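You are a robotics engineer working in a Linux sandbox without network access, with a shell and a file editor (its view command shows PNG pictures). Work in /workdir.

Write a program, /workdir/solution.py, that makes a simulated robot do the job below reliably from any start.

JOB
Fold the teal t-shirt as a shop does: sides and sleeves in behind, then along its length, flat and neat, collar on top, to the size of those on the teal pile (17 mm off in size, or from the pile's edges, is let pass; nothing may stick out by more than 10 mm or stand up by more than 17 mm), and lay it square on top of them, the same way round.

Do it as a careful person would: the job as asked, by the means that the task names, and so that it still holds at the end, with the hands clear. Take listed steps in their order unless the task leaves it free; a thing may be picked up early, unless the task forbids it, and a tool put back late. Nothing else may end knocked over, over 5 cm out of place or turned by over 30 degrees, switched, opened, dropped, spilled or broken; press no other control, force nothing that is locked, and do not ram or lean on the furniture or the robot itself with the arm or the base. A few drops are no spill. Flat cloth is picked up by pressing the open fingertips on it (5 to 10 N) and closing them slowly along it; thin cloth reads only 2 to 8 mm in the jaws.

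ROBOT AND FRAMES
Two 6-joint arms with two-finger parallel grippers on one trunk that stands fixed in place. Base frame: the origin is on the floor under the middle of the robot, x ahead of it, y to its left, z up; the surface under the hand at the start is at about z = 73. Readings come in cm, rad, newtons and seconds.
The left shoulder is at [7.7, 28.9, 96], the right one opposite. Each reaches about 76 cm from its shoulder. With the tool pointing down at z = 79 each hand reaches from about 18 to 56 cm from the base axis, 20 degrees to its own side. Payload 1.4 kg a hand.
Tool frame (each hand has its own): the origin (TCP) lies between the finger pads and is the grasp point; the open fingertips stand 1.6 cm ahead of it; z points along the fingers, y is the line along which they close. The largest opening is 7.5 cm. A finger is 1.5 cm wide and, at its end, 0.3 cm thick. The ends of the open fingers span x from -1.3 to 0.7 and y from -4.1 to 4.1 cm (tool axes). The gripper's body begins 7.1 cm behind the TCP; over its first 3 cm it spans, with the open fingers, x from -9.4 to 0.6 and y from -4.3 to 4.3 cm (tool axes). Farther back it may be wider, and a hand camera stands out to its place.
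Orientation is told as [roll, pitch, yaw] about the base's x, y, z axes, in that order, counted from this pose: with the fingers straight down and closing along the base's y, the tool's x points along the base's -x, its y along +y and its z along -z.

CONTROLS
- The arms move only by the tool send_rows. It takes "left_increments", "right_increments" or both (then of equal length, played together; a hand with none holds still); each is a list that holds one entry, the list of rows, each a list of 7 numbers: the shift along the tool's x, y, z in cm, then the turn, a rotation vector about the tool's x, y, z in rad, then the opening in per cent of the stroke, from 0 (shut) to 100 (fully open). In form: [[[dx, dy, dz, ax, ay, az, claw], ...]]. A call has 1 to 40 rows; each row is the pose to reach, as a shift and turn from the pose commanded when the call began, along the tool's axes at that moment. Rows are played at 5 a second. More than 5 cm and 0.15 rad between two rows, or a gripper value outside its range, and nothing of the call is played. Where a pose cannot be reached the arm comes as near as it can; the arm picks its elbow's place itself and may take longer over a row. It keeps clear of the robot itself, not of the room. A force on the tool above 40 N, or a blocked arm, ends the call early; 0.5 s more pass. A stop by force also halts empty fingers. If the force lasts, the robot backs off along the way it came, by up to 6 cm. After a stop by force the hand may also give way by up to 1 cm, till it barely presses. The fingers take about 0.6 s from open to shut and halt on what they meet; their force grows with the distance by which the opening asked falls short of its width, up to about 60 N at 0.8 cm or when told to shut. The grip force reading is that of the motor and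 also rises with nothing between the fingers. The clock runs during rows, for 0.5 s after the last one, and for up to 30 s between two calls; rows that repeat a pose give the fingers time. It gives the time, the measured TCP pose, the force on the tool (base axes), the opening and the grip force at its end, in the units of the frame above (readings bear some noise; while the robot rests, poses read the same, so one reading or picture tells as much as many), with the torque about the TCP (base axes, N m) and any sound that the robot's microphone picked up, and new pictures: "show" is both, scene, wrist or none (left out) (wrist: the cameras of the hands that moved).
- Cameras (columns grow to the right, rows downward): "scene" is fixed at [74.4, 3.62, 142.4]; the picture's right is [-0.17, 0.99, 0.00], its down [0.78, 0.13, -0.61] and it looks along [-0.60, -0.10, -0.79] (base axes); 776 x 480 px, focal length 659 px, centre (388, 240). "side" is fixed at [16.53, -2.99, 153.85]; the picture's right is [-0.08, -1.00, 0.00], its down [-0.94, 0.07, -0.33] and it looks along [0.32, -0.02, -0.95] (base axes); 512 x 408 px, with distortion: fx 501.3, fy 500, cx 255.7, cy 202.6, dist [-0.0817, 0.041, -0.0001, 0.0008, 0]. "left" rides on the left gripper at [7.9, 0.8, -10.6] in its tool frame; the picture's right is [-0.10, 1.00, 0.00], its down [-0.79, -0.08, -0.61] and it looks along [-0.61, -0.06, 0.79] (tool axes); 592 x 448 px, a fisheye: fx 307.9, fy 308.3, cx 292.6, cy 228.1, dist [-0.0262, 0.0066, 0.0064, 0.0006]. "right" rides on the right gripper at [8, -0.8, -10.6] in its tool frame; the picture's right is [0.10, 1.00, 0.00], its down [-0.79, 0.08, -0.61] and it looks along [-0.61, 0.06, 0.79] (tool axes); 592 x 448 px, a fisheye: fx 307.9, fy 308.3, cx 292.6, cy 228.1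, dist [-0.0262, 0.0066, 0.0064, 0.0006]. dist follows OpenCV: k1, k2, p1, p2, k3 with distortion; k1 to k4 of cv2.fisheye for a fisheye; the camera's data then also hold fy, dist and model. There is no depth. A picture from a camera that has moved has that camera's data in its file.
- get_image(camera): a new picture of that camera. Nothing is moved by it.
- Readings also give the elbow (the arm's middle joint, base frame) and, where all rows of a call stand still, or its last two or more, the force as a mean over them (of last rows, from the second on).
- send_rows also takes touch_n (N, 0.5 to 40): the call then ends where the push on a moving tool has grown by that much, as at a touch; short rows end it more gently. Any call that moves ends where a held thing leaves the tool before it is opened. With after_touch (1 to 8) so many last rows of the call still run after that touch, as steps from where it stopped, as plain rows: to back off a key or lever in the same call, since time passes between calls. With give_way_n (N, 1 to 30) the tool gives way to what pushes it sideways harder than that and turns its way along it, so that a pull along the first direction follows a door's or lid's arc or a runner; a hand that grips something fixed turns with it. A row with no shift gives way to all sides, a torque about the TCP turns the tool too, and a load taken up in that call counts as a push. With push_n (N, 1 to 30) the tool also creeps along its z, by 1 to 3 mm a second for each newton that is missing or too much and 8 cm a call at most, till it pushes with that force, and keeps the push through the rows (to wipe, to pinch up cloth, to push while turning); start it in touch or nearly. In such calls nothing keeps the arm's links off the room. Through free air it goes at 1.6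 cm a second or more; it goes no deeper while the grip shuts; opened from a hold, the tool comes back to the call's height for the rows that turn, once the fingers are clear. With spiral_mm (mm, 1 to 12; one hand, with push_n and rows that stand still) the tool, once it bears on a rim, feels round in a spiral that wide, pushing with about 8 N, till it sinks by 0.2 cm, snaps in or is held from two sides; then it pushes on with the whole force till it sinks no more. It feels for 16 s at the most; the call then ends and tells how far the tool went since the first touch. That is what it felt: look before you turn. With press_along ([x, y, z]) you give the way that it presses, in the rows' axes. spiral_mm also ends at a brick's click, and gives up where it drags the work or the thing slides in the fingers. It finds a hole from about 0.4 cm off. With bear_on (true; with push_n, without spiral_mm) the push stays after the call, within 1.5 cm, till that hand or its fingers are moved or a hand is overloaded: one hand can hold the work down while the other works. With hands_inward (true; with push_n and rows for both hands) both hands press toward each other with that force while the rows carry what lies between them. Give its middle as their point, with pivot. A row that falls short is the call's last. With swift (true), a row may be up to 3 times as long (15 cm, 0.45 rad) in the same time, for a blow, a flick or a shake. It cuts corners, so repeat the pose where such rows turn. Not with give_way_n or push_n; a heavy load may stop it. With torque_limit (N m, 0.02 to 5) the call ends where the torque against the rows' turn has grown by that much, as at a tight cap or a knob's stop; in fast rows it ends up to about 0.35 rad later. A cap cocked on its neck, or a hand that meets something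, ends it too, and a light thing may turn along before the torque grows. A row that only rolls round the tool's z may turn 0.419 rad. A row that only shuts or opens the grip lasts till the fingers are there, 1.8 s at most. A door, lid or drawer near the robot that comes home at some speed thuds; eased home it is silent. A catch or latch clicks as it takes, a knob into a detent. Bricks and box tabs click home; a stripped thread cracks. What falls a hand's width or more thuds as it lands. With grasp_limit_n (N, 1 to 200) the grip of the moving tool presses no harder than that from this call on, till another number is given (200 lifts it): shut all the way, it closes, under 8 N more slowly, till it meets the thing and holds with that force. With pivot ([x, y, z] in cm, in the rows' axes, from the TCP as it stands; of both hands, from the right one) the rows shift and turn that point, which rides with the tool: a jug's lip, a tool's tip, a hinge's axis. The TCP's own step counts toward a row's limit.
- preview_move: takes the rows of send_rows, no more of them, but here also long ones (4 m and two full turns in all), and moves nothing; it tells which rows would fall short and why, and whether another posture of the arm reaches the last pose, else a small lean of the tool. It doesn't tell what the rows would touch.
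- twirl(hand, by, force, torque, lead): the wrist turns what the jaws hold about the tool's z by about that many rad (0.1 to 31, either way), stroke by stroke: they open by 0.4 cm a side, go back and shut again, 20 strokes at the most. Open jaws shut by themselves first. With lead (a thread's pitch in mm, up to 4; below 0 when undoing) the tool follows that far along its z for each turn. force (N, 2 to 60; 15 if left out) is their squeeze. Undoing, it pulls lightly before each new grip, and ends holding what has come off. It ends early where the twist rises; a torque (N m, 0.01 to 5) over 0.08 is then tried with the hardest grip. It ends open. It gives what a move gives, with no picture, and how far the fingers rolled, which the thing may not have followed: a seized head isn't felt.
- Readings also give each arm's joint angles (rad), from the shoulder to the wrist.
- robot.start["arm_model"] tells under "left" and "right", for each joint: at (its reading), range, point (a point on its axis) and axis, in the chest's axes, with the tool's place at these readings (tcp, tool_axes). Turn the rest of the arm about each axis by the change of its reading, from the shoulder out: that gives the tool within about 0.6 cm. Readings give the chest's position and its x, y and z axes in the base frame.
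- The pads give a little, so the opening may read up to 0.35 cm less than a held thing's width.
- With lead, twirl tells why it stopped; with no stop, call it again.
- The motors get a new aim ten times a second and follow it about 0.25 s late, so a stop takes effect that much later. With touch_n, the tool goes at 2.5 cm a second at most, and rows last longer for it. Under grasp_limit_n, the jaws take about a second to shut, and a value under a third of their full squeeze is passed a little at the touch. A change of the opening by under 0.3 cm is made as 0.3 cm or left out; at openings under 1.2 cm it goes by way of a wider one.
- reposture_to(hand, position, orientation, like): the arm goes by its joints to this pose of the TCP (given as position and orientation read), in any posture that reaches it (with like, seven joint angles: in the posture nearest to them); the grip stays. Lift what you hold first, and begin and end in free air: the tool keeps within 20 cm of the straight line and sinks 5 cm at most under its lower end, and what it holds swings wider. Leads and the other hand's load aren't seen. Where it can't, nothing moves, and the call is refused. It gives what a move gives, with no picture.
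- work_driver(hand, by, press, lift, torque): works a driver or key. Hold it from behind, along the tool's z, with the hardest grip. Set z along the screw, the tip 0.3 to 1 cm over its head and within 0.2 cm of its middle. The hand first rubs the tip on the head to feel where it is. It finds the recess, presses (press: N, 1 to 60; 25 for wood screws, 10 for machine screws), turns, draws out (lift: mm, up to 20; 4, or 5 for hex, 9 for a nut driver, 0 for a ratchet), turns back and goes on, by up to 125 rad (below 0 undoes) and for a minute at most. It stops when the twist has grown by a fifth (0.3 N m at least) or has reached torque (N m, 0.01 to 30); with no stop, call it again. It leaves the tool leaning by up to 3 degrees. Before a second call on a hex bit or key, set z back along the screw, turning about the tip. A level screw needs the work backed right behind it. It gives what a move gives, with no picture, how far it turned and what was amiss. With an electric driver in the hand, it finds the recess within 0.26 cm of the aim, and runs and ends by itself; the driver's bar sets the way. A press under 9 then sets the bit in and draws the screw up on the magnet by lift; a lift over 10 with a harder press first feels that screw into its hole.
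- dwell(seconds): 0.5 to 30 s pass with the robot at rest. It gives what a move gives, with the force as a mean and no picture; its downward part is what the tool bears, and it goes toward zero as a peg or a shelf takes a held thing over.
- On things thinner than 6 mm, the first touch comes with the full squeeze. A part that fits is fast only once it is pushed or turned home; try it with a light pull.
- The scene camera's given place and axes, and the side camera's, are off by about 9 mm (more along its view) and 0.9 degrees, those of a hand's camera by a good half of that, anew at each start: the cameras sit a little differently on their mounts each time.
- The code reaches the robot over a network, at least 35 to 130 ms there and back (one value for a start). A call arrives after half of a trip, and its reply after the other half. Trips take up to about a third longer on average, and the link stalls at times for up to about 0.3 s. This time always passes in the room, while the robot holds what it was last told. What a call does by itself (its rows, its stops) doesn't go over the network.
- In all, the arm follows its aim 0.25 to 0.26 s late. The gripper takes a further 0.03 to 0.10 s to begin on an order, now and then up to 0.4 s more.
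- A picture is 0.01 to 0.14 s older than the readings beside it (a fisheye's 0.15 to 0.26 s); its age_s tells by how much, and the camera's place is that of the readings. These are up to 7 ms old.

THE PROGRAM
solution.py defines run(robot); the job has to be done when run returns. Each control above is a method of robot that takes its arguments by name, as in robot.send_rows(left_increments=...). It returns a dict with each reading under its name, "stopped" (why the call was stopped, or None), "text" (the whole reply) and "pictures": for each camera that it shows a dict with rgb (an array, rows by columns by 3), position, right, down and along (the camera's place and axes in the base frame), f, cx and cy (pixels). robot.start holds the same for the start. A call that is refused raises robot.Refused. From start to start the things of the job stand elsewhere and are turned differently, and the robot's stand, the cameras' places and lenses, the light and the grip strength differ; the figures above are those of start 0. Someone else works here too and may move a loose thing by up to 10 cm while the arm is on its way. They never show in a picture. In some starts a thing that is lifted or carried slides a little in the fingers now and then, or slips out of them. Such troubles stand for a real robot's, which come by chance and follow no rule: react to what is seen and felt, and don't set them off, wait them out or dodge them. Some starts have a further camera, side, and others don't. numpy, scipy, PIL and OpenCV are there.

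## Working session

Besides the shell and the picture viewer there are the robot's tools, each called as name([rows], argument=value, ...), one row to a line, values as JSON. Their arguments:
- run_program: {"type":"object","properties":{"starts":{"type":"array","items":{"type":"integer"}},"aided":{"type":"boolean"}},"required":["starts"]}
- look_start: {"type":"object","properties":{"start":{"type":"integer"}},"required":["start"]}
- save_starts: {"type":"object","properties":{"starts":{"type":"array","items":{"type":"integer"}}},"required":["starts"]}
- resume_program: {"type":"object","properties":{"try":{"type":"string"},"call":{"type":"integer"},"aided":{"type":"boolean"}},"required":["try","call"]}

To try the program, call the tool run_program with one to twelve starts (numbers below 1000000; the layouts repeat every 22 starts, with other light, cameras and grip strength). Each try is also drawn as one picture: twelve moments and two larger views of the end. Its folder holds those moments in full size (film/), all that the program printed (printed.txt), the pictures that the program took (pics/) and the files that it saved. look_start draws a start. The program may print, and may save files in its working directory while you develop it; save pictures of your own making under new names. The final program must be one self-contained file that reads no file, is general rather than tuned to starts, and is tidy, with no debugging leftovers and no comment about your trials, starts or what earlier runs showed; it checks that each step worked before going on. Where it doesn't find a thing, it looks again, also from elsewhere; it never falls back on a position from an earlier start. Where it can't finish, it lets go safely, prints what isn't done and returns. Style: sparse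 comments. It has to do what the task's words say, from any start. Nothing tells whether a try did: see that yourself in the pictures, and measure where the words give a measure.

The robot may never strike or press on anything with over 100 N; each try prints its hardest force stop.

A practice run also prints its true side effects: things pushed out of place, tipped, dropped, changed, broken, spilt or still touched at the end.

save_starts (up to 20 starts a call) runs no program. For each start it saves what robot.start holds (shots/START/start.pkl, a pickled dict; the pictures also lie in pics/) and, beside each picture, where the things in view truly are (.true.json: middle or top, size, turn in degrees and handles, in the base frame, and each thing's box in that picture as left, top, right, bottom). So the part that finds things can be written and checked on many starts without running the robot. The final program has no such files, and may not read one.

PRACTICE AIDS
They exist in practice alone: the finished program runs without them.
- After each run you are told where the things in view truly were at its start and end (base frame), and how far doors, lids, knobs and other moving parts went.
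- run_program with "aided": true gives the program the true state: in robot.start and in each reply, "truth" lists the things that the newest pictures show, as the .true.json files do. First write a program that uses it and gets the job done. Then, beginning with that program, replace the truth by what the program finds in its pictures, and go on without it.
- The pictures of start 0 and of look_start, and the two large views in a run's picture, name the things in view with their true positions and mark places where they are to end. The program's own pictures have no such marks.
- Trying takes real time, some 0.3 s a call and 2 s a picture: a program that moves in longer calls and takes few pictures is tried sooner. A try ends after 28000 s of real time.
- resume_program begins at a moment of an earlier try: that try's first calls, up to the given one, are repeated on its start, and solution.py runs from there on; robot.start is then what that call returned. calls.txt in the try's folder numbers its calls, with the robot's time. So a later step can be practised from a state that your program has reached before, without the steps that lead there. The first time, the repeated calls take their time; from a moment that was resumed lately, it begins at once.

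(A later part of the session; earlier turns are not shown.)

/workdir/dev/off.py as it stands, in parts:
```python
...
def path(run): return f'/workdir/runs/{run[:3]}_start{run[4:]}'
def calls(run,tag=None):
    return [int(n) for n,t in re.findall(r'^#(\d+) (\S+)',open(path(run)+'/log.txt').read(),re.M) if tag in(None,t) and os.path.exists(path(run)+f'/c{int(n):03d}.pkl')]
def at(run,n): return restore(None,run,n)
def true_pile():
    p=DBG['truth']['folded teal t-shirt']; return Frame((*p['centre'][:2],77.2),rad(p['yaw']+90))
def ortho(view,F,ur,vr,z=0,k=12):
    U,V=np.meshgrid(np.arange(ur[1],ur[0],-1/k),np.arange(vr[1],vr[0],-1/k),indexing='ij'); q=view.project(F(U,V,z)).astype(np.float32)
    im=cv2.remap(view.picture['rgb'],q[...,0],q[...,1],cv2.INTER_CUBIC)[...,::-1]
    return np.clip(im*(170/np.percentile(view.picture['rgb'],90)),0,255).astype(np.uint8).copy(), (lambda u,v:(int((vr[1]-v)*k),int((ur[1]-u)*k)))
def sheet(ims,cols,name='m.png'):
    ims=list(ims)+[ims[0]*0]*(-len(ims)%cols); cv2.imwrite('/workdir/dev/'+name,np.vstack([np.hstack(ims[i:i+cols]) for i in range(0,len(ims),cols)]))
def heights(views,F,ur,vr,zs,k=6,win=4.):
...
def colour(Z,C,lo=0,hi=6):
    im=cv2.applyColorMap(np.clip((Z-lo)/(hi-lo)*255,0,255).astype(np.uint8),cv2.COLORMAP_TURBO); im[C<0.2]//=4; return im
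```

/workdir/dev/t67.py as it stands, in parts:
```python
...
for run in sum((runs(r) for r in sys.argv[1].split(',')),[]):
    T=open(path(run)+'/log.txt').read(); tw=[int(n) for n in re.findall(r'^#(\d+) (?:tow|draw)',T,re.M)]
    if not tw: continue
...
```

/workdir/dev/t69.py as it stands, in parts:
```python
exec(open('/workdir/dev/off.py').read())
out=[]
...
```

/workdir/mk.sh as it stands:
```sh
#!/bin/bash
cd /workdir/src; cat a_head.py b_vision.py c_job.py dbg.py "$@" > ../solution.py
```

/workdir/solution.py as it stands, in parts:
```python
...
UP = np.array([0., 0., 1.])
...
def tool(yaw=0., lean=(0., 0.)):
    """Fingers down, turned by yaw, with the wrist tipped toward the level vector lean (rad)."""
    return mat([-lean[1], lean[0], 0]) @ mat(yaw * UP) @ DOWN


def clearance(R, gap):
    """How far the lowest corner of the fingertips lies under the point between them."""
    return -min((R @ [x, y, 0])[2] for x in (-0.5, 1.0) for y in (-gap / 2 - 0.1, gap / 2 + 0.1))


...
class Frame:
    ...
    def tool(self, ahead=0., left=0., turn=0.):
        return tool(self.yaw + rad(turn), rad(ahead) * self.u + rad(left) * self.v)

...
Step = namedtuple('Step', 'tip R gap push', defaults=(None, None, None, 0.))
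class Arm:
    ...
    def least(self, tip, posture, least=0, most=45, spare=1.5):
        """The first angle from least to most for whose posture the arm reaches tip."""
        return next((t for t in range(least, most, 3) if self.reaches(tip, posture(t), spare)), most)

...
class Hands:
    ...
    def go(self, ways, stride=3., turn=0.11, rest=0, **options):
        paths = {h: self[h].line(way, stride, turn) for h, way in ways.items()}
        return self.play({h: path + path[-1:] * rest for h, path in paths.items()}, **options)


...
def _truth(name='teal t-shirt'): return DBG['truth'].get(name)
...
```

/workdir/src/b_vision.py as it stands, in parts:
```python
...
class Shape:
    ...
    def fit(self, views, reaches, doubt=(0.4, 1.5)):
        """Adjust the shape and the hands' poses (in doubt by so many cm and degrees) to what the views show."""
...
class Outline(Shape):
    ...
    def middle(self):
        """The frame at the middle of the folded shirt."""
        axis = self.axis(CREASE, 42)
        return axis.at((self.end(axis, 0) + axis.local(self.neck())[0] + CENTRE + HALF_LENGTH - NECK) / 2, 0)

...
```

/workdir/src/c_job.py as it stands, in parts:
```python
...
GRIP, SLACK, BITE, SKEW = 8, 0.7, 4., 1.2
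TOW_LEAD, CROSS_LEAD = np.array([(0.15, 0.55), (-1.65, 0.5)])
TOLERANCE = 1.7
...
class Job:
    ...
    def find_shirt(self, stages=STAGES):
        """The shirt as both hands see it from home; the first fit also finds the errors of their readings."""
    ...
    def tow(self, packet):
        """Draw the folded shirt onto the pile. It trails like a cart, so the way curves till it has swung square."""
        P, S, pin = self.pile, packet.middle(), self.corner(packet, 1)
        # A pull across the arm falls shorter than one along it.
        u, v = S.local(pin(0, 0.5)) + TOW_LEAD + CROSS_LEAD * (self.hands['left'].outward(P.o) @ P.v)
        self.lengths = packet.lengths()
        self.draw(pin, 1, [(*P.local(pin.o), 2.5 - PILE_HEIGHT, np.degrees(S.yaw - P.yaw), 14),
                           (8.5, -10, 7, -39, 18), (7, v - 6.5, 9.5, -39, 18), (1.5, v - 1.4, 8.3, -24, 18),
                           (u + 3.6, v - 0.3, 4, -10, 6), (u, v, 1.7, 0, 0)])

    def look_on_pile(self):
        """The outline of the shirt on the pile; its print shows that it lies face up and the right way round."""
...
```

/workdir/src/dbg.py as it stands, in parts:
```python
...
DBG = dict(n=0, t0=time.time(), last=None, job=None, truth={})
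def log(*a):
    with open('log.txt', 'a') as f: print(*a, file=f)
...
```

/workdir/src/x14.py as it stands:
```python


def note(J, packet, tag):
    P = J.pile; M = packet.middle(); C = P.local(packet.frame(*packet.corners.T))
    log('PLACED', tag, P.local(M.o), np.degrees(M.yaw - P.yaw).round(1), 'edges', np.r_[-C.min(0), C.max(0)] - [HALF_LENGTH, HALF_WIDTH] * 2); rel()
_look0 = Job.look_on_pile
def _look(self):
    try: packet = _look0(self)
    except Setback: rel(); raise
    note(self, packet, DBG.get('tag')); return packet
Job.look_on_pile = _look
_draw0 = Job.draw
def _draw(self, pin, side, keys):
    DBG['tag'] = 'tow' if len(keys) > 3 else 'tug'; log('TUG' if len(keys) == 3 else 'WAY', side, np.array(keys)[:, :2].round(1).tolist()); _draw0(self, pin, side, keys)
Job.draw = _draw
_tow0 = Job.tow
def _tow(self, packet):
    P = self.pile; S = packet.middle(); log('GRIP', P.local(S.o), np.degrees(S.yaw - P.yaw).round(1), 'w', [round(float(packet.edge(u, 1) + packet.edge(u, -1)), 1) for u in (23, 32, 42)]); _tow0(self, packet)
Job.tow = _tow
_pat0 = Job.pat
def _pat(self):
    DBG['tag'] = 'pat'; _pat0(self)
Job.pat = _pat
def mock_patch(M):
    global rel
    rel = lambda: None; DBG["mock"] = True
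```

View /workdir/dev/m.png

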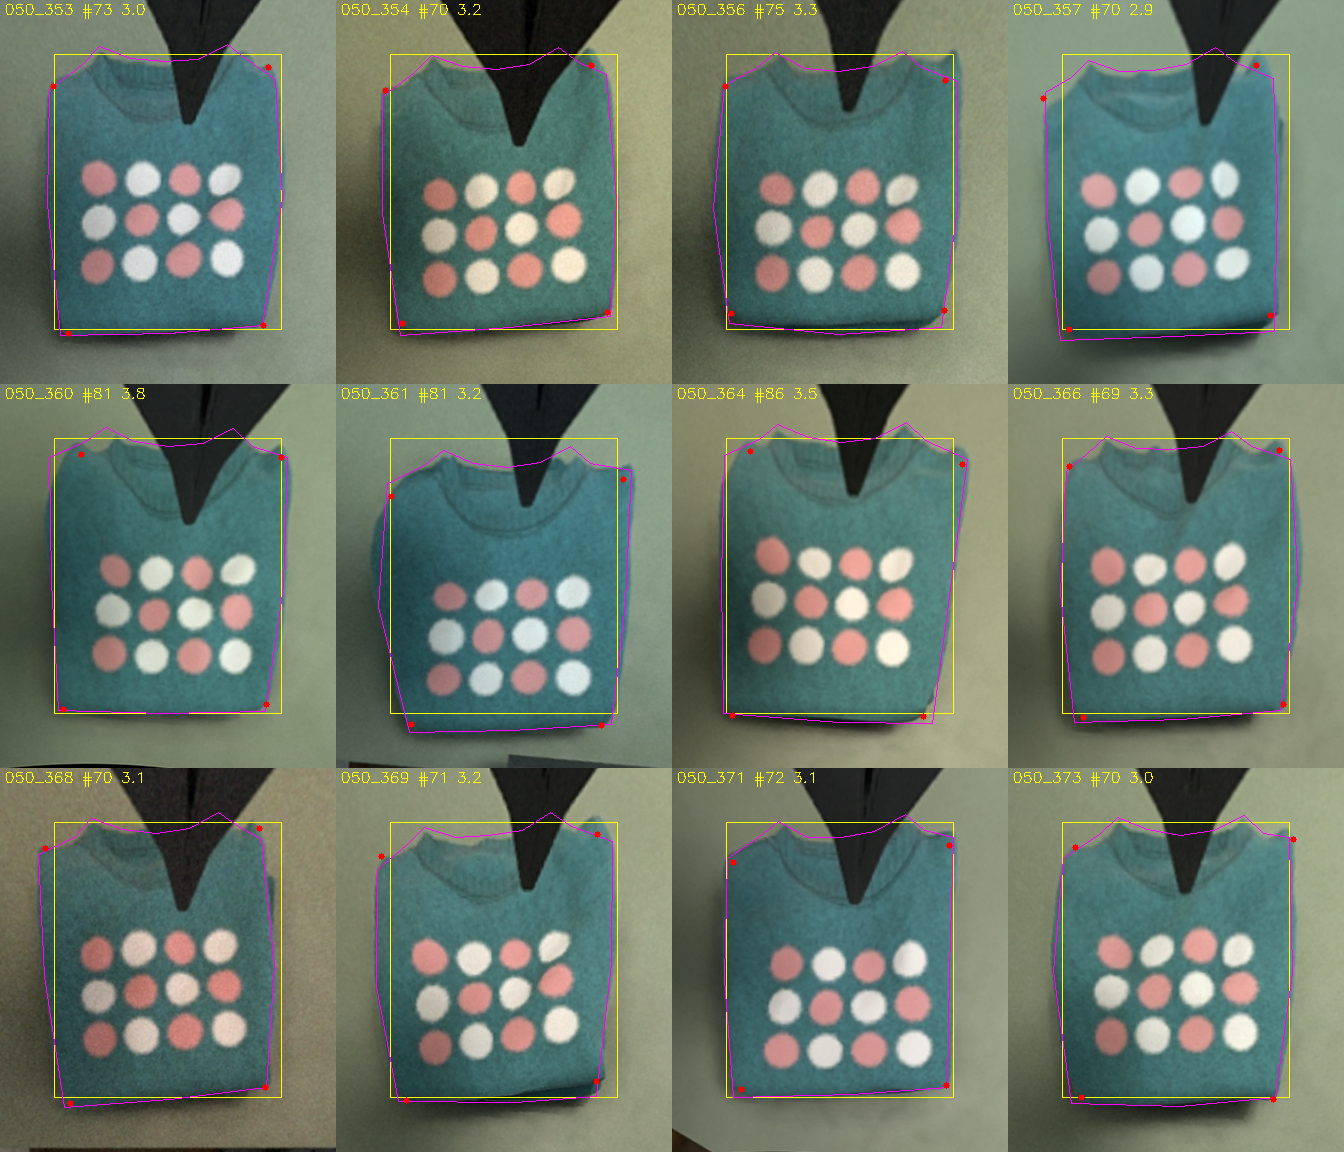

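```bash
cd /workdir; for s in 360 364 361; do grep -E "^REL" runs/050_start$s/log.txt | sed 's/.*neck/neck/'; done; grep -E "^#|    T " runs/050_start361/log.txt | cut -c1-170 | grep -B1 "    T " | grep -v "^--" | paste - - | cut -c1-200; cat dev/pp.py
```

```text
neck [11.3, 0.0, 0.1] hem [[7.2, 4.1, 1.2], [7.7, 0.3, 1.0]] top 4.0
neck [10.5, -1.1, 0.1] hem [[6.8, 3.4, 1.2], [7.0, -0.5, 0.9]] top 4.0
neck [10.5, -1.1, 0.1] hem [[6.8, 3.4, 1.2], [7.0, -0.5, 0.9]] top 3.8
neck [11.4, 1.2, 0.0] hem [[6.7, 3.0, 0.9], [6.1, 0.2, 0.7]] top 3.9
neck [11.2, 0.8, 0.1] hem [[6.5, 2.7, 0.9], [5.8, -0.1, 0.7]] top 3.9
neck [10.6, -0.0, 0.1] hem [[6.2, 2.2, 0.9], [5.3, -0.6, 0.7]] top 3.8
neck [10.6, -0.0, 0.1] hem [[6.2, 2.2, 0.9], [5.3, -0.6, 0.7]] top 3.5
neck [9.5, -1.8, 0.1] hem [[6.9, -0.2, 0.9], [6.8, -3.5, 1.4]] top 3.3
neck [8.7, -0.8, 0.1] hem [[6.0, 0.6, 0.9], [6.3, -2.8, 1.4]] top 3.4
neck [8.6, -0.6, 0.1] hem [[6.0, 0.6, 1.0], [6.3, -2.8, 1.4]] top 3.2
#1 find_pile t=2.2 real=5  	    T [[24.4, -6.3, 73.2], [23.9, 27.0, 73.2], [58.4, 36.1, 73.3], [59.2, -14.3, 73.3]] [67.6, 11.0, 73.2] top 73.8
#2 go_home t=4.6 real=11  	    T [[24.4, -6.3, 73.2], [23.9, 27.0, 73.2], [58.4, 36.1, 73.3], [59.2, -14.3, 73.3]] [67.6, 11.0, 73.2] top 73.8
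#5 go_home t=14.7 real=100  	    T [[26.2, -17.0, 73.2], [22.7, 15.2, 73.2], [56.5, 27.6, 73.2], [60.5, -22.7, 73.1]] [67.3, 3.1, 73.2] top 73.8
#8 go_home t=24.4 real=158  	    T [[26.2, -16.5, 73.2], [26.5, 16.8, 73.2], [60.4, 25.0, 73.2], [59.8, -25.5, 73.2]] [68.9, -0.4, 73.2] top 73.8
#9 fold_side t=28.9 real=165  	    T [[26.2, -16.5, 73.2], [26.5, 16.8, 73.2], [60.4, 25.0, 73.2], [59.8, -25.5, 73.2]] [68.9, -0.4, 73.2] top 73.8
#17 go_home t=49.2 real=349  	    T [[26.8, -17.2, 73.2], [26.2, 1.1, 74.5], [58.7, -3.1, 76.0], [60.1, -24.5, 73.1]] [68.5, 0.9, 73.2] top 76.5
#18 fold_side t=54.0 real=356  	    T [[26.8, -17.2, 73.2], [26.2, 1.1, 74.5], [58.7, -3.1, 76.0], [60.1, -24.5, 73.1]] [68.5, 0.9, 73.2] top 76.5
#26 go_home t=79.8 real=580  	    T [[26.4, -1.8, 74.6], [26.4, 0.5, 74.6], [58.7, -2.9, 75.2], [60.6, 3.1, 76.0]] [68.6, -1.1, 73.2] top 76.1
#30 go_home t=90.6 real=627  	    T [[19.4, -1.7, 74.5], [19.4, 0.7, 74.6], [51.8, -3.2, 75.2], [53.8, 2.8, 76.0]] [61.8, -1.6, 73.2] top 76.1
#31 fold_length t=94.2 real=633  	    T [[19.4, -1.7, 74.5], [19.4, 0.7, 74.6], [51.8, -3.2, 75.2], [53.8, 2.8, 76.0]] [61.8, -1.6, 73.2] top 76.1
#38 fold_length t=109.9 real=782  	    T [[35.7, 0.8, 74.5], [35.8, 3.2, 74.6], [50.3, -4.3, 79.7], [48.8, -2.5, 77.4]] [49.5, -0.7, 87.9] top 92.3
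#42 go_home t=121.0 real=847  	    T [[33.3, 0.0, 74.3], [33.1, 2.3, 74.4], [39.6, -1.3, 73.9], [43.9, -2.3, 74.0]] [30.0, 1.6, 73.2] top 77.6
#43 find_pile t=123.5 real=852  	    T [[33.3, 0.0, 74.3], [33.1, 2.3, 74.4], [39.6, -1.3, 73.9], [43.9, -2.3, 74.0]] [30.0, 1.6, 73.2] top 77.6
#50 hover t=146.2 real=1071  	    T [[50.6, 14.4, 74.2], [49.5, 12.7, 74.7], [46.2, 19.3, 73.9], [43.4, 22.7, 73.9]] [52.3, 12.3, 73.2] top 77.2
#51 hover t=148.2 real=1075  	    T [[50.6, 14.4, 74.2], [49.5, 12.7, 74.7], [46.2, 19.3, 73.9], [43.4, 22.7, 73.9]] [52.3, 12.3, 73.2] top 77.2
#52 hover t=150.4 real=1079  	    T [[50.6, 14.4, 74.2], [49.5, 12.7, 74.7], [46.2, 19.3, 73.9], [43.4, 22.7, 73.9]] [52.3, 12.3, 73.2] top 77.2
#54 hover t=155.0 real=1086  	    T [[50.6, 14.4, 74.2], [49.5, 12.7, 74.7], [46.2, 19.3, 73.9], [43.4, 22.7, 73.9]] [52.3, 12.3, 73.2] top 77.2
#55 hover t=157.2 real=1090  	    T [[50.6, 14.4, 74.2], [49.5, 12.7, 74.7], [46.2, 19.3, 73.9], [43.4, 22.7, 73.9]] [52.3, 12.3, 73.2] top 77.2
#64 hover t=180.1 real=1343  	    T [[37.7, 45.4, 78.1], [37.9, 42.1, 78.6], [32.1, 47.1, 78.0], [27.3, 48.3, 78.0]] [40.4, 44.0, 77.3] top 80.5
#72 hover t=197.1 real=1545  	    T [[36.7, 46.0, 78.1], [37.3, 42.7, 78.6], [31.1, 47.2, 78.0], [26.1, 47.8, 78.1]] [39.5, 44.9, 77.3] top 80.6
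#81 hover t=220.2 real=1651  	    T [[36.7, 46.0, 78.2], [37.3, 42.7, 78.6], [31.2, 47.1, 78.1], [26.2, 47.8, 78.1]] [39.4, 45.0, 77.3] top 80.4
#82 go_home t=222.5 real=1656  	    T [[36.7, 46.0, 78.2], [37.3, 42.7, 78.6], [31.2, 47.1, 78.1], [26.2, 47.8, 78.1]] [39.4, 45.0, 77.3] top 80.4
import sys,pickle,cv2,numpy as np,glob,re
# pp.py cols width runs(013_43,...) tag[:nth]/cam,... [crop]
cols,w=int(sys.argv[1]),int(sys.argv[2]); ims=[]
for run in sys.argv[3].split(','):
  for d in sorted(glob.glob(f'/workdir/runs/{run[:3]}_start{run[4:] or "*"}'),key=lambda d:int(d.split('start')[1])):
    calls=re.findall(r'^#(\d+) (\S+)',open(d+'/log.txt').read(),re.M)
    for spec in sys.argv[4].split(','):
        spec,cams=spec.split('/'); tag,_,nth=spec.partition(':'); ns=[int(tag)] if tag.isdigit() else [int(n) for n,t in calls if t==tag and glob.glob(d+f'/c{int(n):03d}.pkl')]
        for c in cams:
            c={'l':'left','r':'right','s':'scene','d':'side'}[c]
            try: n=ns[int(nth or -1)]; r=pickle.load(open(d+f'/c{n:03d}.pkl','rb')); i=r['r']['pictures'][c]['rgb'][...,::-1].copy()
            except Exception: ims.append(np.zeros((10,w,3),np.uint8)); continue
            i=np.clip(i*(160/np.percentile(i,90)),0,255).astype(np.uint8)
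            if len(sys.argv)>5 and c in('left','right'): x0,y0,x1,y1=map(int,sys.argv[5].split(',')); i=i[y0:y1,x0:x1]
            i=cv2.resize(i,(w,int(w*i.shape[0]/i.shape[1])),interpolation=cv2.INTER_AREA if w<i.shape[1] else cv2.INTER_CUBIC)
            cv2.putText(i,f"{d.split('/')[-1].replace('start','')} #{n} {r['tag']} {c}",(4,14),0,0.45,(0,255,255),1); ims.append(i)
h=max(i.shape[0] for i in ims); out=np.zeros((h*((len(ims)+cols-1)//cols),w*cols,3),np.uint8)
for k,i in enumerate(ims): out[k//cols*h:k//cols*h+i.shape[0],k%cols*w:k%cols*w+w]=i
cv2.imwrite('/workdir/dev/m.png',out)
```

```bash
cd /workdir; python3 dev/pp.py 3 480 050_361 30/lr,38/l,42/lr,54/l,64/l,81/l,82/l; grep -A12 "^#38\|^#31 " runs/050_start361/log.txt | cut -c1-200
```

```text
#31 fold_length t=94.2 real=633  
    l [59.17  7.01 79.51] err [-0.03  0.2   0.01] [ 0.5 -0.1 -0. ] F [-13.9, 4.0, 0.2] w 4.6 g 0.1
    r [ 57.4  -10.21  79.34] err [-0.48 -0.37 -0.16] [-0.7  0.5 -0. ] F [-11.5, -1.7, 0.7] w 4.6 g 0.1
    T [[19.4, -1.7, 74.5], [19.4, 0.7, 74.6], [51.8, -3.2, 75.2], [53.8, 2.8, 76.0]] [61.8, -1.6, 73.2] top 76.1
  FIT aim strip [18.74 -0.17 73.  ] -1.3 cpu 0.05
      view [-0.1   0.39  0.16] [-0.1 -0.2  0.9] agree 0.96
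      view [-0.06 -0.04  0.09] [0.  0.1 0.6] agree 0.96
      view [ 0.11 -0.19  0.23] [-0.   0.5  0.5] agree 0.63
      view [ 0.06 -0.17 -0.12] [-1.5  0.5  0.2] agree 0.83
      du [ 0.4  0.5 -0.   0.   0.   0.5  0.1 -0.1 -0.   0.1  0.  -0.3 -0.1 -0.2  0.  -0.   0.   1.1]
      dv [ 0.  -2.2 -1.3 -1.1 -0.8 -0.8  0.1  0.1  0.  -0.  -0.  -0.2  0.   1.3  1.5  1.4  0.9  0.7]
      neck err [0.3  0.43] corners [[0.7, -1.5], [0.6, 0.9], [33.1, -2.3], [35.0, 3.8]]
#32 fold_length t=95.4 real=635  
--
#38 fold_length t=109.9 real=782  
    l [50.91  5.74 89.89] err [-0.01  0.08 -0.04] [ 0.7 -0.3  0. ] F [10.2, -3.7, 1.0] w 0.35 g 11.2
    r [51.05 -7.45 88.69] err [ 0.05  0.04 -0.27] [-0.2 -0.1  0.2] F [10.6, 3.8, -0.5] w 0.35 g 8.8
    T [[35.7, 0.8, 74.5], [35.8, 3.2, 74.6], [50.3, -4.3, 79.7], [48.8, -2.5, 77.4]] [49.5, -0.7, 87.9] top 92.3
  FIT fold_length strip [35.3   1.14 73.  ] -1.1 cpu 0.03
      view [-0.15  0.03  0.24] [-0.3  0.4 -0.8] agree 0.87
      view [ 0.15 -0.03 -0.04] [-0.3 -1.7  0.2] agree 0.87
      du [ 0.1  0.1 -0.  -0.   0.   0.   0.   0.   0.   0.   0.   0.   0.   0.   0.   0.   0.   0.2]
      dv [ 0.  -1.4 -0.6 -1.2  0.   0.   0.   0.   0.   0.   0.   0.   0.   0.   0.   0.1  1.4  1.6]
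      neck err [29.19  1.01] corners [[0.4, -0.3], [0.5, 2.1], [15.1, -5.2], [13.6, -3.4]]
#39 fold_length t=113.0 real=815  
    l [32.74  9.52 75.3 ] err [-0.79  0.64 -0.1 ] [1.1 1.  0.6] F [0.8, 1.0, 3.0] w 0.35 g 10.6
    r [32.64 -4.74 75.36] err [-0.58 -0.47 -0.04] [-1.1  1.  -0.5] F [0.1, -0.6, 3.7] w 0.35 g 9.8
```

View /workdir/dev/m.png

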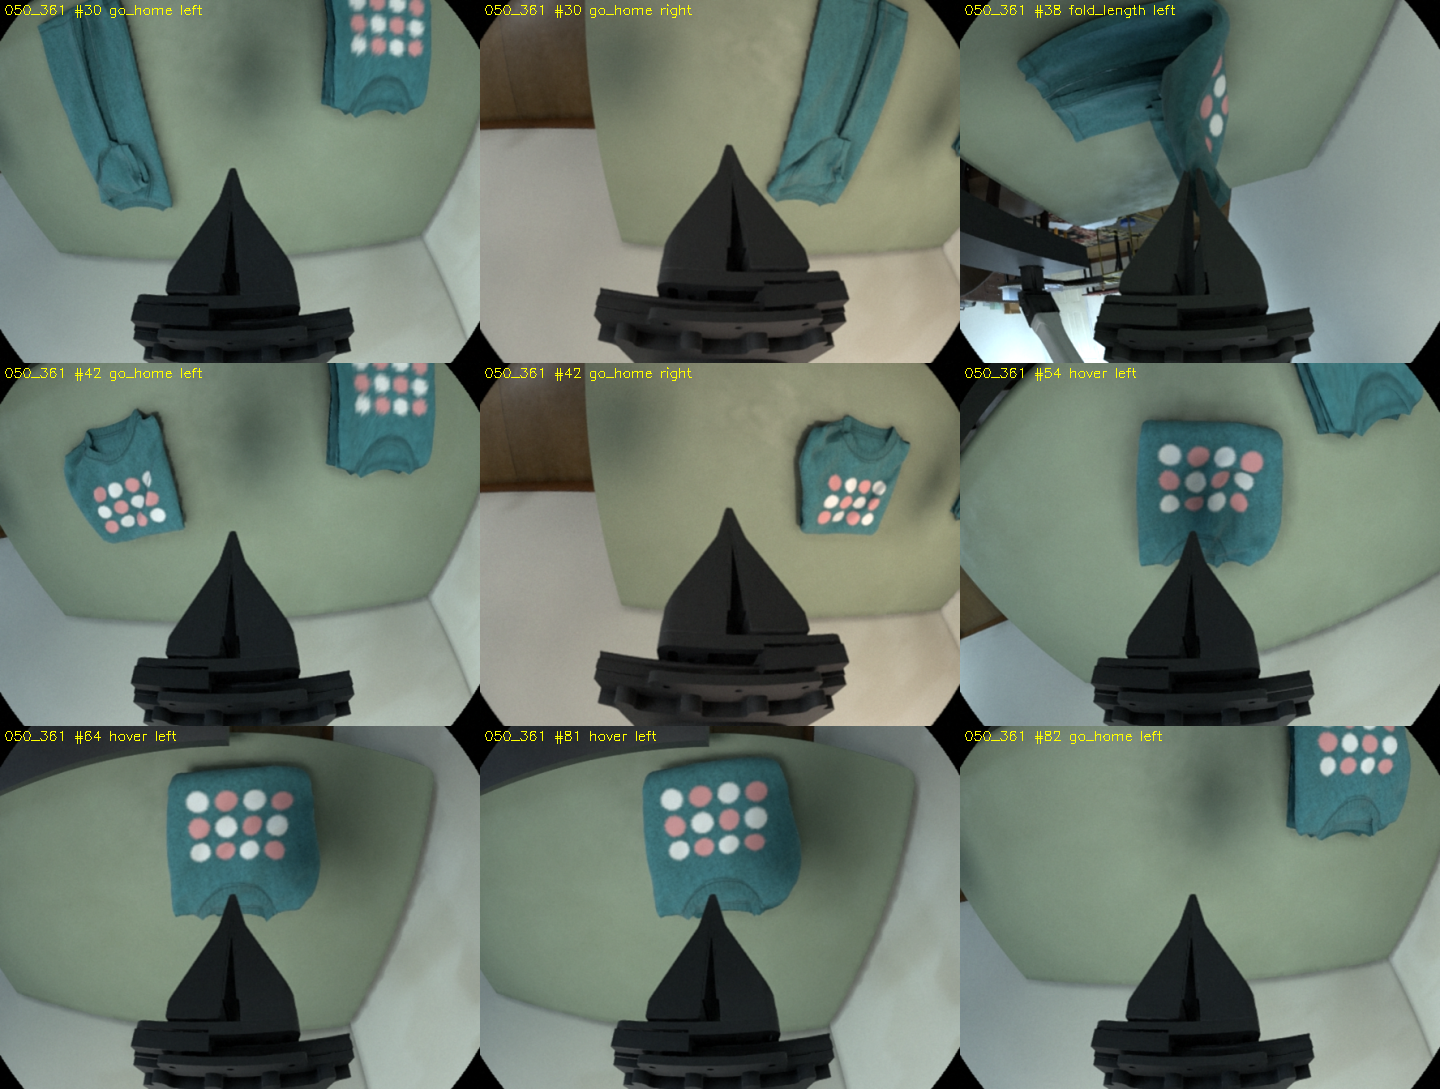

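```bash
cd /workdir; cat > dev/t70.py <<'EOF'
exec(open('/workdir/dev/off.py').read())
ims=[]
for run in sum((runs(r) for r in sys.argv[1].split(',')),[]):
    T=open(path(run)+'/log.txt').read(); tw=[int(n) for n in re.findall(r'^#(\d+) (?:tow|draw)',T,re.M)]
    hs=[n for n in calls(run,'hover') if n<tw[0]][-2:]
    vs=[at(run,n).views[0] for n in hs]; J=at(run,hs[-1]); t=DBG['truth']['teal t-shirt']
    s=find_shirt(vs,J.pile,['packet']).fit(vs,(30,15,8,4,3),(0.3,1.)); M=s.middle()
    Z,C=heights(vs,M,(-14,14),(-12,12),np.arange(0,6.01,0.1),k=10,win=7.)
    im,f=ortho(vs[0],M,(-14,14),(-12,12),2.5,10); c=colour(Z,C,1,5)
    tops=[float(x) for x in re.findall(r'^    T .* top (\S+)',T,re.M)]
    cv2.putText(im,run+f" {t['top_z']-73:.1f} end {tops[-1]-77.2:.1f}",(4,14),0,0.5,(0,255,255),1); ims+=[im,c]
sheet(ims,6)
EOF
python3 dev/t70.py 050
```

```text
(no output)
```

View /workdir/dev/m.png

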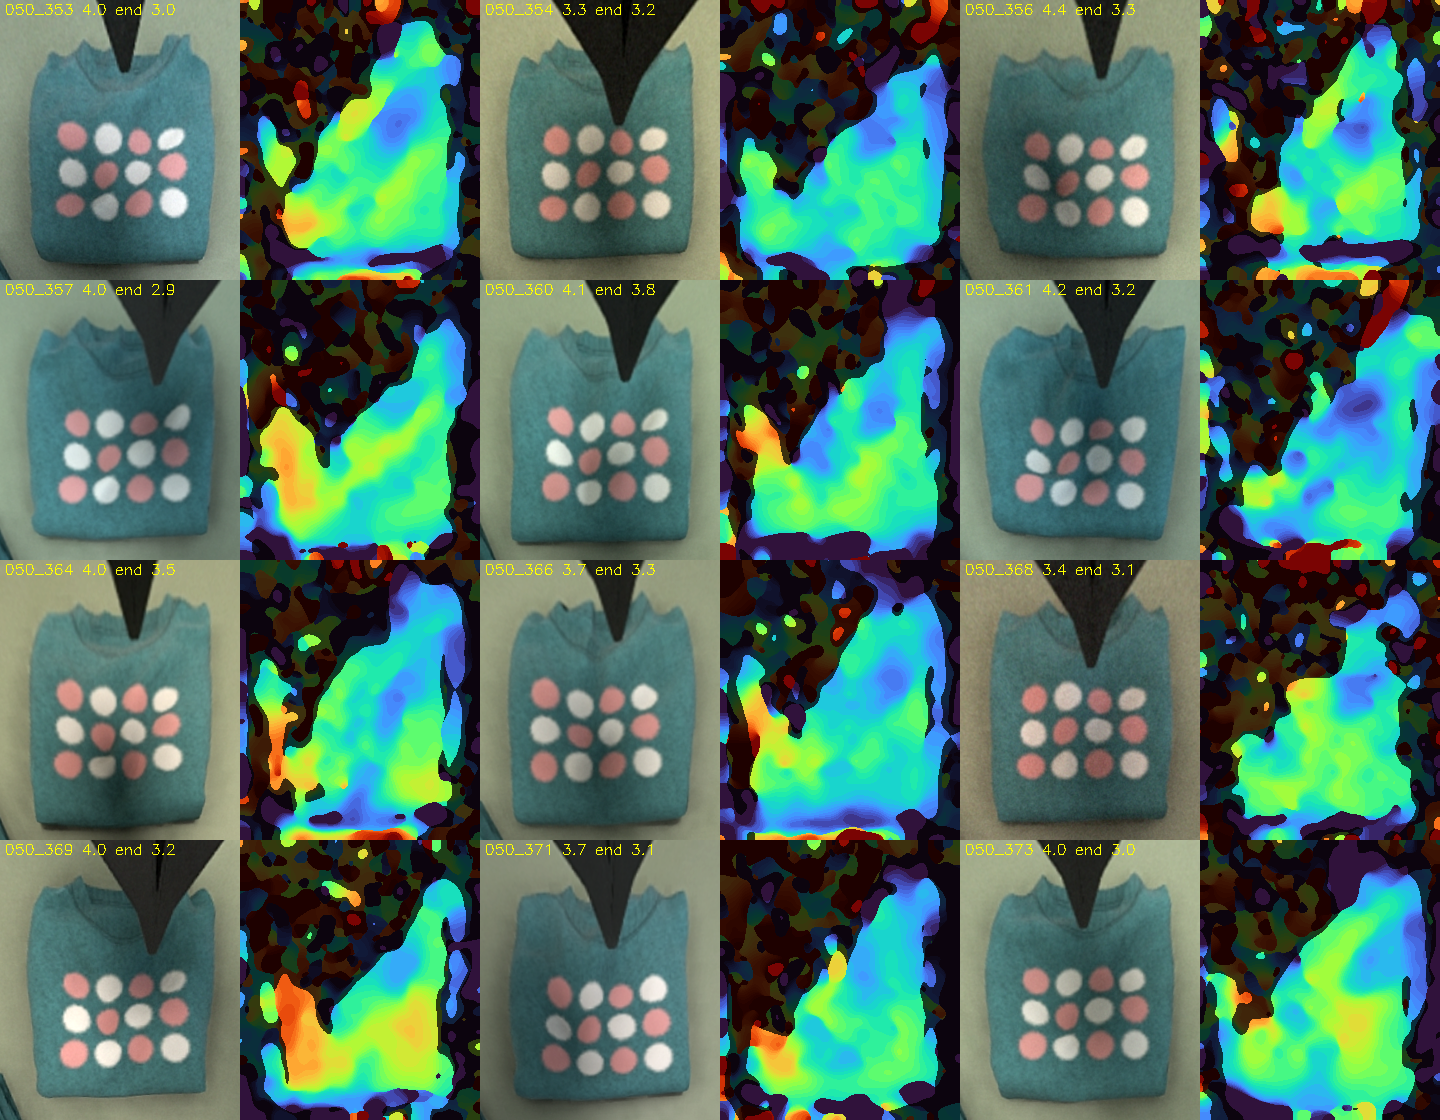

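```bash
cd /workdir; cp src/c_job.py dev/c_job_050.py
python3 - <<'EOF'
p='/workdir/src/c_job.py'; s=open(p).read()
def rep(a,b):
    global s
    assert s.count(a)==1,a
    s=s.replace(a,b)
rep("(0.15, 0.55), (-1.65, 0.5)","(0.1, 0.45), (-1.65, 0.4)")
rep("(8.5, -10, 7, -39, 18), (7, v - 6.5, 9.5, -39, 18), (1.5, v - 1.4, 8.3, -24, 18),","(8.5, -10, 7, -39, 18), (7, v - 6.5, 9.5, -40, 18), (1.5, v - 1.4, 8.3, -25.5, 18),")
rep("(u + 3.6, v - 0.3, 4, -10, 6)","(u + 3.6, v - 0.3, 4, -11, 6)")
open(p,'w').write(s)
EOF
cat > src/x18.py <<'EOF'
def _pats(self, spots, push=2.):
    arm, P, gap = self.hands['left'], self.pile, 5.5
    for u, v, turn in spots:
        t = arm.least(P(u, v, 8), lambda t: P.tool(-t, 0, turn), -12, 57); R = P.tool(-t, 0, turn)
        if t >= 57: log('PATSKIP', u, v); continue
        tip = P(u, v, 1 + clearance(R, gap))
        self.hands.go({'left': [Step(tip + 6 * UP, R, gap)]}, 4, 0.14)
        self.hands.go({'left': [Step(tip), Step(push=push), Step(push=push), Step(tip + 6 * UP)]}, 1.2, look=True)
        log('PAT', u, v, turn, t, push, round(_truth()['top_z'] - 77.2, 1))
def _pat(self):
    DBG['tag'] = 'pat'; _pats(self, ((-9.3, -4.7, 0), (-9.3, 4.7, 0), (-3, 5.5, 45), (-3, -5.5, -45)))
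Job.pat = _pat
_do0 = Job.do
def _do(self):
    try: _do0(self)
    finally:
        if DBG.get('tag') == 'pat':
            DBG['tag'] = 'extra'
            _pats(self, ((2, 5.5, 45), (2, -5.5, -45), (6, 5, 0), (6, -5, 0), (2, 0, 0), (-4, 0, 0)))
            self.look_on_pile()
            _pats(self, ((-9.3, -4.7, 0), (-9.3, 4.7, 0), (-4, 6, 70), (-4, -6, -70)), 6.)
            self.look_on_pile()
Job.do = _do
EOF
./mk.sh x14.py x18.py; python3 -c "import ast;ast.parse(open('solution.py').read())"; sed -n 1,33p dev/mock2.py
```

```text
import sys,os,pickle,importlib,numpy as np
sys.path[:0]=['/workdir','/workdir/dev']
from cam import load,truth
import solution as S
import col
from g1 import C,BOX
class Mock:
    class Refused(Exception): pass
    def __init__(s,n):
        s.start=load(n%22); t,p=truth(n%22); s.start['truth']=[t]+p; s.A={h:S.Arm(h,s.start) for h in S.HANDS}; s.r=dict(s.start); s.r.pop('truth'); s.r['text']=''
        oc=np.array(t['own_corners']); d=np.array(t['neck'])-oc[:2].mean(0); s.F=S.Frame((*oc[:2].mean(0)[:2],73),np.arctan2(d[1],d[0])); s.stage='flat'; s.P=S.Frame((*p[0]['centre'][:2],77.2),S.rad(p[0]['yaw']+90))
    def send_rows(s,swift=False,show=None,**k):
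        L={h:[] for h in S.HANDS}; r=dict(s.r); r['stopped']=None; worst=0; el=9
        for h,A in s.A.items():
            if h+'_increments' not in k: continue
            rows=np.array(k[h+'_increments'][0]); assert len(rows)<=40 and rows[:,6].min()>=0 and rows[:,6].max()<=100
            full=np.vstack([np.zeros(7),rows]); m=3 if swift else 1
            assert np.linalg.norm(np.diff(full[:,:3],axis=0),axis=1).max()<=5*m
            assert max(np.linalg.norm(S.vec(S.mat(x[3:6]).T@S.mat(y[3:6]))) for x,y in zip(full,full[1:]))<=0.15*m
            p0,R0=A.chain(A.aim)[:2]; p0=p0-R0@S.TIP
            for x in rows:
                R=R0@S.mat(x[3:6]); A.aim=A.solve(p0+R0@x[:3]+R@S.TIP,R,A.aim)[0]; L[h].append(col.links(h,A.aim)); el=min(el,A.aim[2])
                d=A.aim-S.SAG-A.q; A.q=A.q+np.sign(d)*np.maximum(abs(d)-S.FRICTION,0)
            p,R=A.chain(A.q)[:2]
            if p[2]<73.1: A.q=A.solve(np.r_[p[:2],73.1],R,A.q)[0]
            q=np.zeros(7); q[S.JOINTS]=A.q; r[h+'_joint angles']=list(q); r[h+'_width']=max(0.3,rows[-1,6]*0.075); n=len(rows)
        L={h:np.array(L[h] or [col.links(h,A.aim)]) for h,A in s.A.items()}; G=col.gap(L['left'],L['right'],C); S.log(f"gap {G.min():.1f} at {G.argmin()}/{len(G)} stand {min(col.stand(l,C,BOX).min() for l in L.values()):.1f}"+(' swift' if swift else '')+f' elbow {np.degrees(el):.0f}')
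        r['t']=r['t']+n*0.2+0.6; s.r=r; return r
if __name__=='__main__':
  for n in map(int,sys.argv[2:]):
    d=f'/tmp/mock/x_start{n}'; os.makedirs(d,exist_ok=True); os.chdir(d); importlib.reload(S)
    if os.path.exists('log.txt'): os.remove('log.txt')
    M=Mock(n)
```

run_program(starts=[360,364,374,377,380,381,384,385,387,389,392,394], aided=true)

```text
start 360: the program ran to its end; ended at 282 s after 103 calls; force stops 0; side effects: none; picture: runs/051_start360/film.png
truly, at the start (base frame, cm): teal t-shirt middle [47.6, -15.5, 73.2], its own corners (two of the hem, then the upper outer ends) [[24.6, -32.3, 73.2], [24.3, 1.0, 73.2], [58.9, 9.8, 73.3], [59.3, -40.6, 73.3]], the middle of its top edge [67.9, -15.4, 73.2], 100% lying open; folded teal t-shirt middle [38.9, 30.3, 76.1], turned -83.0 degrees; folded teal t-shirt middle [40.2, 30.1, 74.0], turned -85.0 degrees
truly, at the end (base frame, cm): teal t-shirt middle [37.6, 29.8, 78.3], its own corners (two of the hem, then the upper outer ends) [[45.8, 31.6, 78.7], [46.0, 29.7, 78.5], [39.4, 33.4, 78.9], [39.0, 28.3, 78.0]], the middle of its top edge [49.3, 30.7, 77.3], 29% lying open; folded teal t-shirt middle [39.0, 30.6, 76.1], turned -84.0 degrees; folded teal t-shirt middle [40.2, 30.1, 74.0], turned -85.0 degrees
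The shirt is folded and lies on the pile.

start 364: the program ran to its end; ended at 284 s after 102 calls; force stops 0; side effects: none; picture: runs/051_start364/film.png
truly, at the start (base frame, cm): teal t-shirt middle [53.3, 9.3, 73.2], its own corners (two of the hem, then the upper outer ends) [[29.0, -5.6, 73.2], [31.5, 27.6, 73.2], [66.7, 33.6, 73.3], [62.9, -16.8, 73.3]], the middle of its top edge [73.5, 7.7, 73.2], 100% lying open; folded teal t-shirt middle [50.8, 46.6, 76.1], turned -71.0 degrees; folded teal t-shirt middle [52.1, 46.5, 74.0], turned -73.0 degrees
truly, at the end (base frame, cm): teal t-shirt middle [48.1, 45.2, 78.3], its own corners (two of the hem, then the upper outer ends) [[56.7, 49.0, 78.1], [57.0, 46.9, 78.2], [50.3, 38.0, 78.1], [46.3, 48.9, 78.1]], the middle of its top edge [58.8, 47.8, 77.3], 28% lying open; folded teal t-shirt middle [50.8, 46.6, 76.1], turned -71.0 degrees; folded teal t-shirt middle [52.1, 46.5, 74.0], turned -73.0 degrees
The shirt is folded and lies on the pile.

start 374: the program ran to its end; ended at 259 s after 93 calls; force stops 0; side effects: none; picture: runs/051_start374/film.png
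truly, at the start (base frame, cm): teal t-shirt middle [48.6, -5.9, 73.2], its own corners (two of the hem, then the upper outer ends) [[23.1, -18.7, 73.2], [28.3, 14.2, 73.2], [63.9, 17.2, 73.3], [56.0, -32.6, 73.3]], the middle of its top edge [68.6, -9.1, 73.2], 100% lying open; folded teal t-shirt middle [43.7, 36.8, 76.1], turned -108.0 degrees; folded teal t-shirt middle [44.3, 35.9, 74.0], turned -111.0 degrees
truly, at the end (base frame, cm): teal t-shirt middle [42.3, 37.1, 78.3], its own corners (two of the hem, then the upper outer ends) [[49.6, 34.8, 78.5], [50.0, 32.5, 78.2], [45.1, 39.3, 78.8], [43.2, 37.6, 78.1]], the middle of its top edge [52.9, 33.1, 77.7], 29% lying open; folded teal t-shirt middle [43.7, 36.9, 76.1], turned -108.0 degrees; folded teal t-shirt middle [44.3, 35.9, 74.0], turned -111.0 degrees
The shirt is folded and lies on the pile.

start 377: the program ran to its end; ended at 263 s after 96 calls; force stops 0; side effects: none; picture: runs/051_start377/film.png
truly, at the start (base frame, cm): teal t-shirt middle [46.7, -8.5, 73.2], its own corners (two of the hem, then the upper outer ends) [[31.1, -32.4, 73.2], [19.0, -1.4, 73.2], [48.2, 19.2, 73.3], [66.5, -27.8, 73.3]], the middle of its top edge [65.6, -1.1, 73.2], 100% lying open; folded teal t-shirt middle [32.0, 32.0, 76.1], turned -82.0 degrees; folded teal t-shirt middle [33.3, 31.8, 74.0], turned -85.0 degrees
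truly, at the end (base frame, cm): teal t-shirt middle [31.3, 31.9, 78.4], its own corners (two of the hem, then the upper outer ends) [[38.7, 35.0, 78.0], [39.4, 32.2, 78.0], [31.7, 30.3, 78.6], [30.1, 35.8, 78.1]], the middle of its top edge [43.1, 32.7, 77.3], 29% lying open; folded teal t-shirt middle [31.9, 32.0, 76.1], turned -82.0 degrees; folded teal t-shirt middle [33.3, 31.8, 74.0], turned -85.0 degrees
The shirt is folded and lies on the pile.

start 380: the program ran to its end; ended at 302 s after 110 calls; force stops 0; side effects: none; picture: runs/051_start380/film.png
truly, at the start (base frame, cm): teal t-shirt middle [50.6, 0.9, 73.2], its own corners (two of the hem, then the upper outer ends) [[25.8, -13.2, 73.2], [29.3, 19.9, 73.2], [64.7, 24.8, 73.3], [59.4, -25.4, 73.3]], the middle of its top edge [70.8, -1.2, 73.2], 100% lying open; folded teal t-shirt middle [46.9, 41.3, 76.1], turned -78.0 degrees; folded teal t-shirt middle [48.3, 41.4, 74.0], turned -80.0 degrees
truly, at the end (base frame, cm): teal t-shirt middle [45.4, 40.6, 78.3], its own corners (two of the hem, then the upper outer ends) [[53.0, 41.5, 78.0], [54.2, 39.6, 77.8], [46.8, 45.5, 79.0], [43.8, 48.1, 77.5]], the middle of its top edge [56.7, 43.5, 77.3], 28% lying open; folded teal t-shirt middle [46.9, 41.3, 76.1], turned -78.0 degrees; folded teal t-shirt middle [48.3, 41.4, 74.0], turned -80.0 degrees
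The shirt is folded and lies on the pile.

start 381: the program ran to its end; ended at 280 s after 103 calls; force stops 0; side effects: none; picture: runs/051_start381/film.png
truly, at the start (base frame, cm): teal t-shirt middle [55.1, 2.7, 73.2], its own corners (two of the hem, then the upper outer ends) [[32.5, -14.7, 73.2], [31.4, 18.6, 73.2], [65.8, 28.3, 73.3], [67.4, -22.1, 73.3]], the middle of its top edge [75.4, 3.4, 73.2], 100% lying open; folded teal t-shirt middle [48.6, 40.3, 76.1], turned -72.0 degrees; folded teal t-shirt middle [49.9, 40.2, 74.0], turned -75.0 degrees
truly, at the end (base frame, cm): teal t-shirt middle [46.5, 39.5, 78.3], its own corners (two of the hem, then the upper outer ends) [[53.7, 44.2, 78.1], [55.5, 39.2, 78.2], [47.9, 38.0, 77.6], [44.9, 41.3, 77.9]], the middle of its top edge [57.9, 42.9, 77.3], 30% lying open; folded teal t-shirt middle [48.5, 40.3, 76.1], turned -72.0 degrees; folded teal t-shirt middle [49.9, 40.2, 74.0], turned -75.0 degrees
The shirt is folded and lies on the pile.

start 384: the program ran to its end; ended at 289 s after 99 calls; force stops 0; side effects: none; picture: runs/051_start384/film.png
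truly, at the start (base frame, cm): teal t-shirt middle [42.4, 9.3, 73.2], its own corners (two of the hem, then the upper outer ends) [[16.7, -3.1, 73.2], [22.5, 29.7, 73.2], [58.1, 32.2, 73.3], [49.4, -17.5, 73.3]], the middle of its top edge [62.4, 5.8, 73.2], 100% lying open; folded teal t-shirt middle [40.6, 59.8, 76.1], turned -88.0 degrees; folded teal t-shirt middle [41.7, 59.1, 74.0], turned -91.0 degrees
truly, at the end (base frame, cm): teal t-shirt middle [39.5, 59.4, 78.3], its own corners (two of the hem, then the upper outer ends) [[47.0, 59.9, 78.4], [48.6, 59.3, 78.1], [41.0, 59.9, 78.3], [38.4, 61.5, 78.1]], the middle of its top edge [50.7, 58.7, 77.3], 29% lying open
The shirt is folded and lies on the pile.

start 385: the program ran to its end; ended at 276 s after 103 calls; force stops 0; side effects: none; picture: runs/051_start385/film.png
truly, at the start (base frame, cm): teal t-shirt middle [51.4, -2.6, 73.2], its own corners (two of the hem, then the upper outer ends) [[30.0, -21.4, 73.2], [26.8, 11.7, 73.2], [60.4, 23.6, 73.3], [65.3, -26.7, 73.3]], the middle of its top edge [71.6, -0.7, 73.2], 100% lying open; folded teal t-shirt middle [53.2, 46.5, 76.1], turned -75.0 degrees
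truly, at the end (base frame, cm): teal t-shirt middle [50.4, 44.6, 78.2], its own corners (two of the hem, then the upper outer ends) [[57.1, 50.3, 78.1], [58.4, 45.1, 78.1], [52.9, 44.2, 77.6], [48.4, 45.8, 77.7]], the middle of its top edge [62.3, 47.6, 77.3], 31% lying open; folded teal t-shirt middle [53.2, 46.5, 76.1], turned -75.0 degrees; folded teal t-shirt middle [54.5, 46.7, 74.0], turned -78.0 degrees
Not done: the shirt lies on the pile, but an edge is 24 mm off

start 387: the program ran to its end; ended at 263 s after 94 calls; force stops 0; side effects: none; picture: runs/051_start387/film.png
truly, at the start (base frame, cm): teal t-shirt middle [46.5, 0.6, 73.2], its own corners (two of the hem, then the upper outer ends) [[25.5, -18.7, 73.2], [21.5, 14.4, 73.2], [54.9, 27.0, 73.3], [60.9, -23.1, 73.3]], the middle of its top edge [66.6, 3.0, 73.2], 100% lying open; folded teal t-shirt middle [44.0, 42.0, 76.1], turned -63.0 degrees; folded teal t-shirt middle [45.2, 41.4, 74.0], turned -65.0 degrees
truly, at the end (base frame, cm): teal t-shirt middle [43.4, 41.8, 78.3], its own corners (two of the hem, then the upper outer ends) [[50.3, 47.2, 77.8], [53.0, 42.8, 78.4], [46.0, 40.2, 77.6], [40.3, 44.4, 78.0]], the middle of its top edge [53.5, 46.9, 77.3], 30% lying open; folded teal t-shirt middle [44.0, 42.0, 76.1], turned -63.0 degrees; folded teal t-shirt middle [45.2, 41.4, 74.0], turned -65.0 degrees
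The shirt is folded and lies on the pile.

start 389: the program ran to its end; ended at 290 s after 102 calls; force stops 0; side effects: none; picture: runs/051_start389/film.png
truly, at the start (base frame, cm): teal t-shirt middle [43.4, -6.4, 73.2], its own corners (two of the hem, then the upper outer ends) [[19.3, -21.6, 73.2], [21.3, 11.6, 73.2], [56.5, 18.0, 73.3], [53.3, -32.3, 73.3]], the middle of its top edge [63.7, -7.7, 73.2], 100% lying open; folded teal t-shirt middle [49.0, 42.5, 76.1], turned -81.0 degrees; folded teal t-shirt middle [50.4, 42.5, 74.0], turned -84.0 degrees
truly, at the end (base frame, cm): teal t-shirt middle [47.8, 42.0, 78.2], its own corners (two of the hem, then the upper outer ends) [[55.8, 43.6, 78.5], [56.2, 38.9, 78.0], [50.4, 44.0, 78.3], [45.7, 44.3, 78.1]], the middle of its top edge [59.4, 43.5, 77.3], 30% lying open; folded teal t-shirt middle [49.0, 42.5, 76.1], turned -81.0 degrees; folded teal t-shirt middle [50.4, 42.5, 74.0], turned -84.0 degrees
The shirt is folded and lies on the pile.

start 392: the program ran to its end; ended at 281 s after 104 calls; force stops 0; side effects: none; picture: runs/051_start392/film.png
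truly, at the start (base frame, cm): teal t-shirt middle [42.9, 5.2, 73.2], its own corners (two of the hem, then the upper outer ends) [[17.8, -8.3, 73.2], [22.1, 24.7, 73.2], [57.5, 28.8, 73.3], [51.0, -21.3, 73.3]], the middle of its top edge [63.0, 2.6, 73.2], 100% lying open; folded teal t-shirt middle [43.5, 47.5, 76.1], turned -119.0 degrees; folded teal t-shirt middle [43.8, 46.8, 74.0], turned -122.0 degrees
truly, at the end (base frame, cm): teal t-shirt middle [42.0, 48.0, 78.2], its own corners (two of the hem, then the upper outer ends) [[51.8, 48.0, 78.1], [49.6, 43.9, 78.6], [47.1, 49.0, 78.3], [40.4, 46.0, 78.1]], the middle of its top edge [52.4, 43.4, 77.3], 29% lying open; folded teal t-shirt middle [43.5, 47.6, 76.1], turned -119.0 degrees; folded teal t-shirt middle [43.8, 46.8, 74.0], turned -122.0 degrees
The shirt is folded and lies on the pile.

start 394: the program ran to its end; ended at 280 s after 102 calls; force stops 0; side effects: none; picture: runs/051_start394/film.png
truly, at the start (base frame, cm): teal t-shirt middle [51.7, -2.0, 73.2], its own corners (two of the hem, then the upper outer ends) [[30.6, -21.2, 73.2], [26.8, 11.9, 73.2], [60.3, 24.3, 73.3], [65.9, -25.8, 73.3]], the middle of its top edge [71.9, 0.2, 73.2], 100% lying open; folded teal t-shirt middle [37.5, 42.2, 76.1], turned -71.0 degrees; folded teal t-shirt middle [38.8, 42.1, 74.0], turned -73.0 degrees
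truly, at the end (base frame, cm): teal t-shirt middle [35.7, 41.4, 78.2], its own corners (two of the hem, then the upper outer ends) [[43.0, 45.9, 78.1], [44.5, 41.7, 78.2], [37.3, 44.5, 78.5], [36.9, 41.0, 77.6]], the middle of its top edge [47.3, 44.6, 77.3], 30% lying open; folded teal t-shirt middle [37.5, 42.3, 76.1], turned -70.0 degrees; folded teal t-shirt middle [38.8, 42.1, 74.0], turned -73.0 degrees
The shirt is folded and lies on the pile.
```

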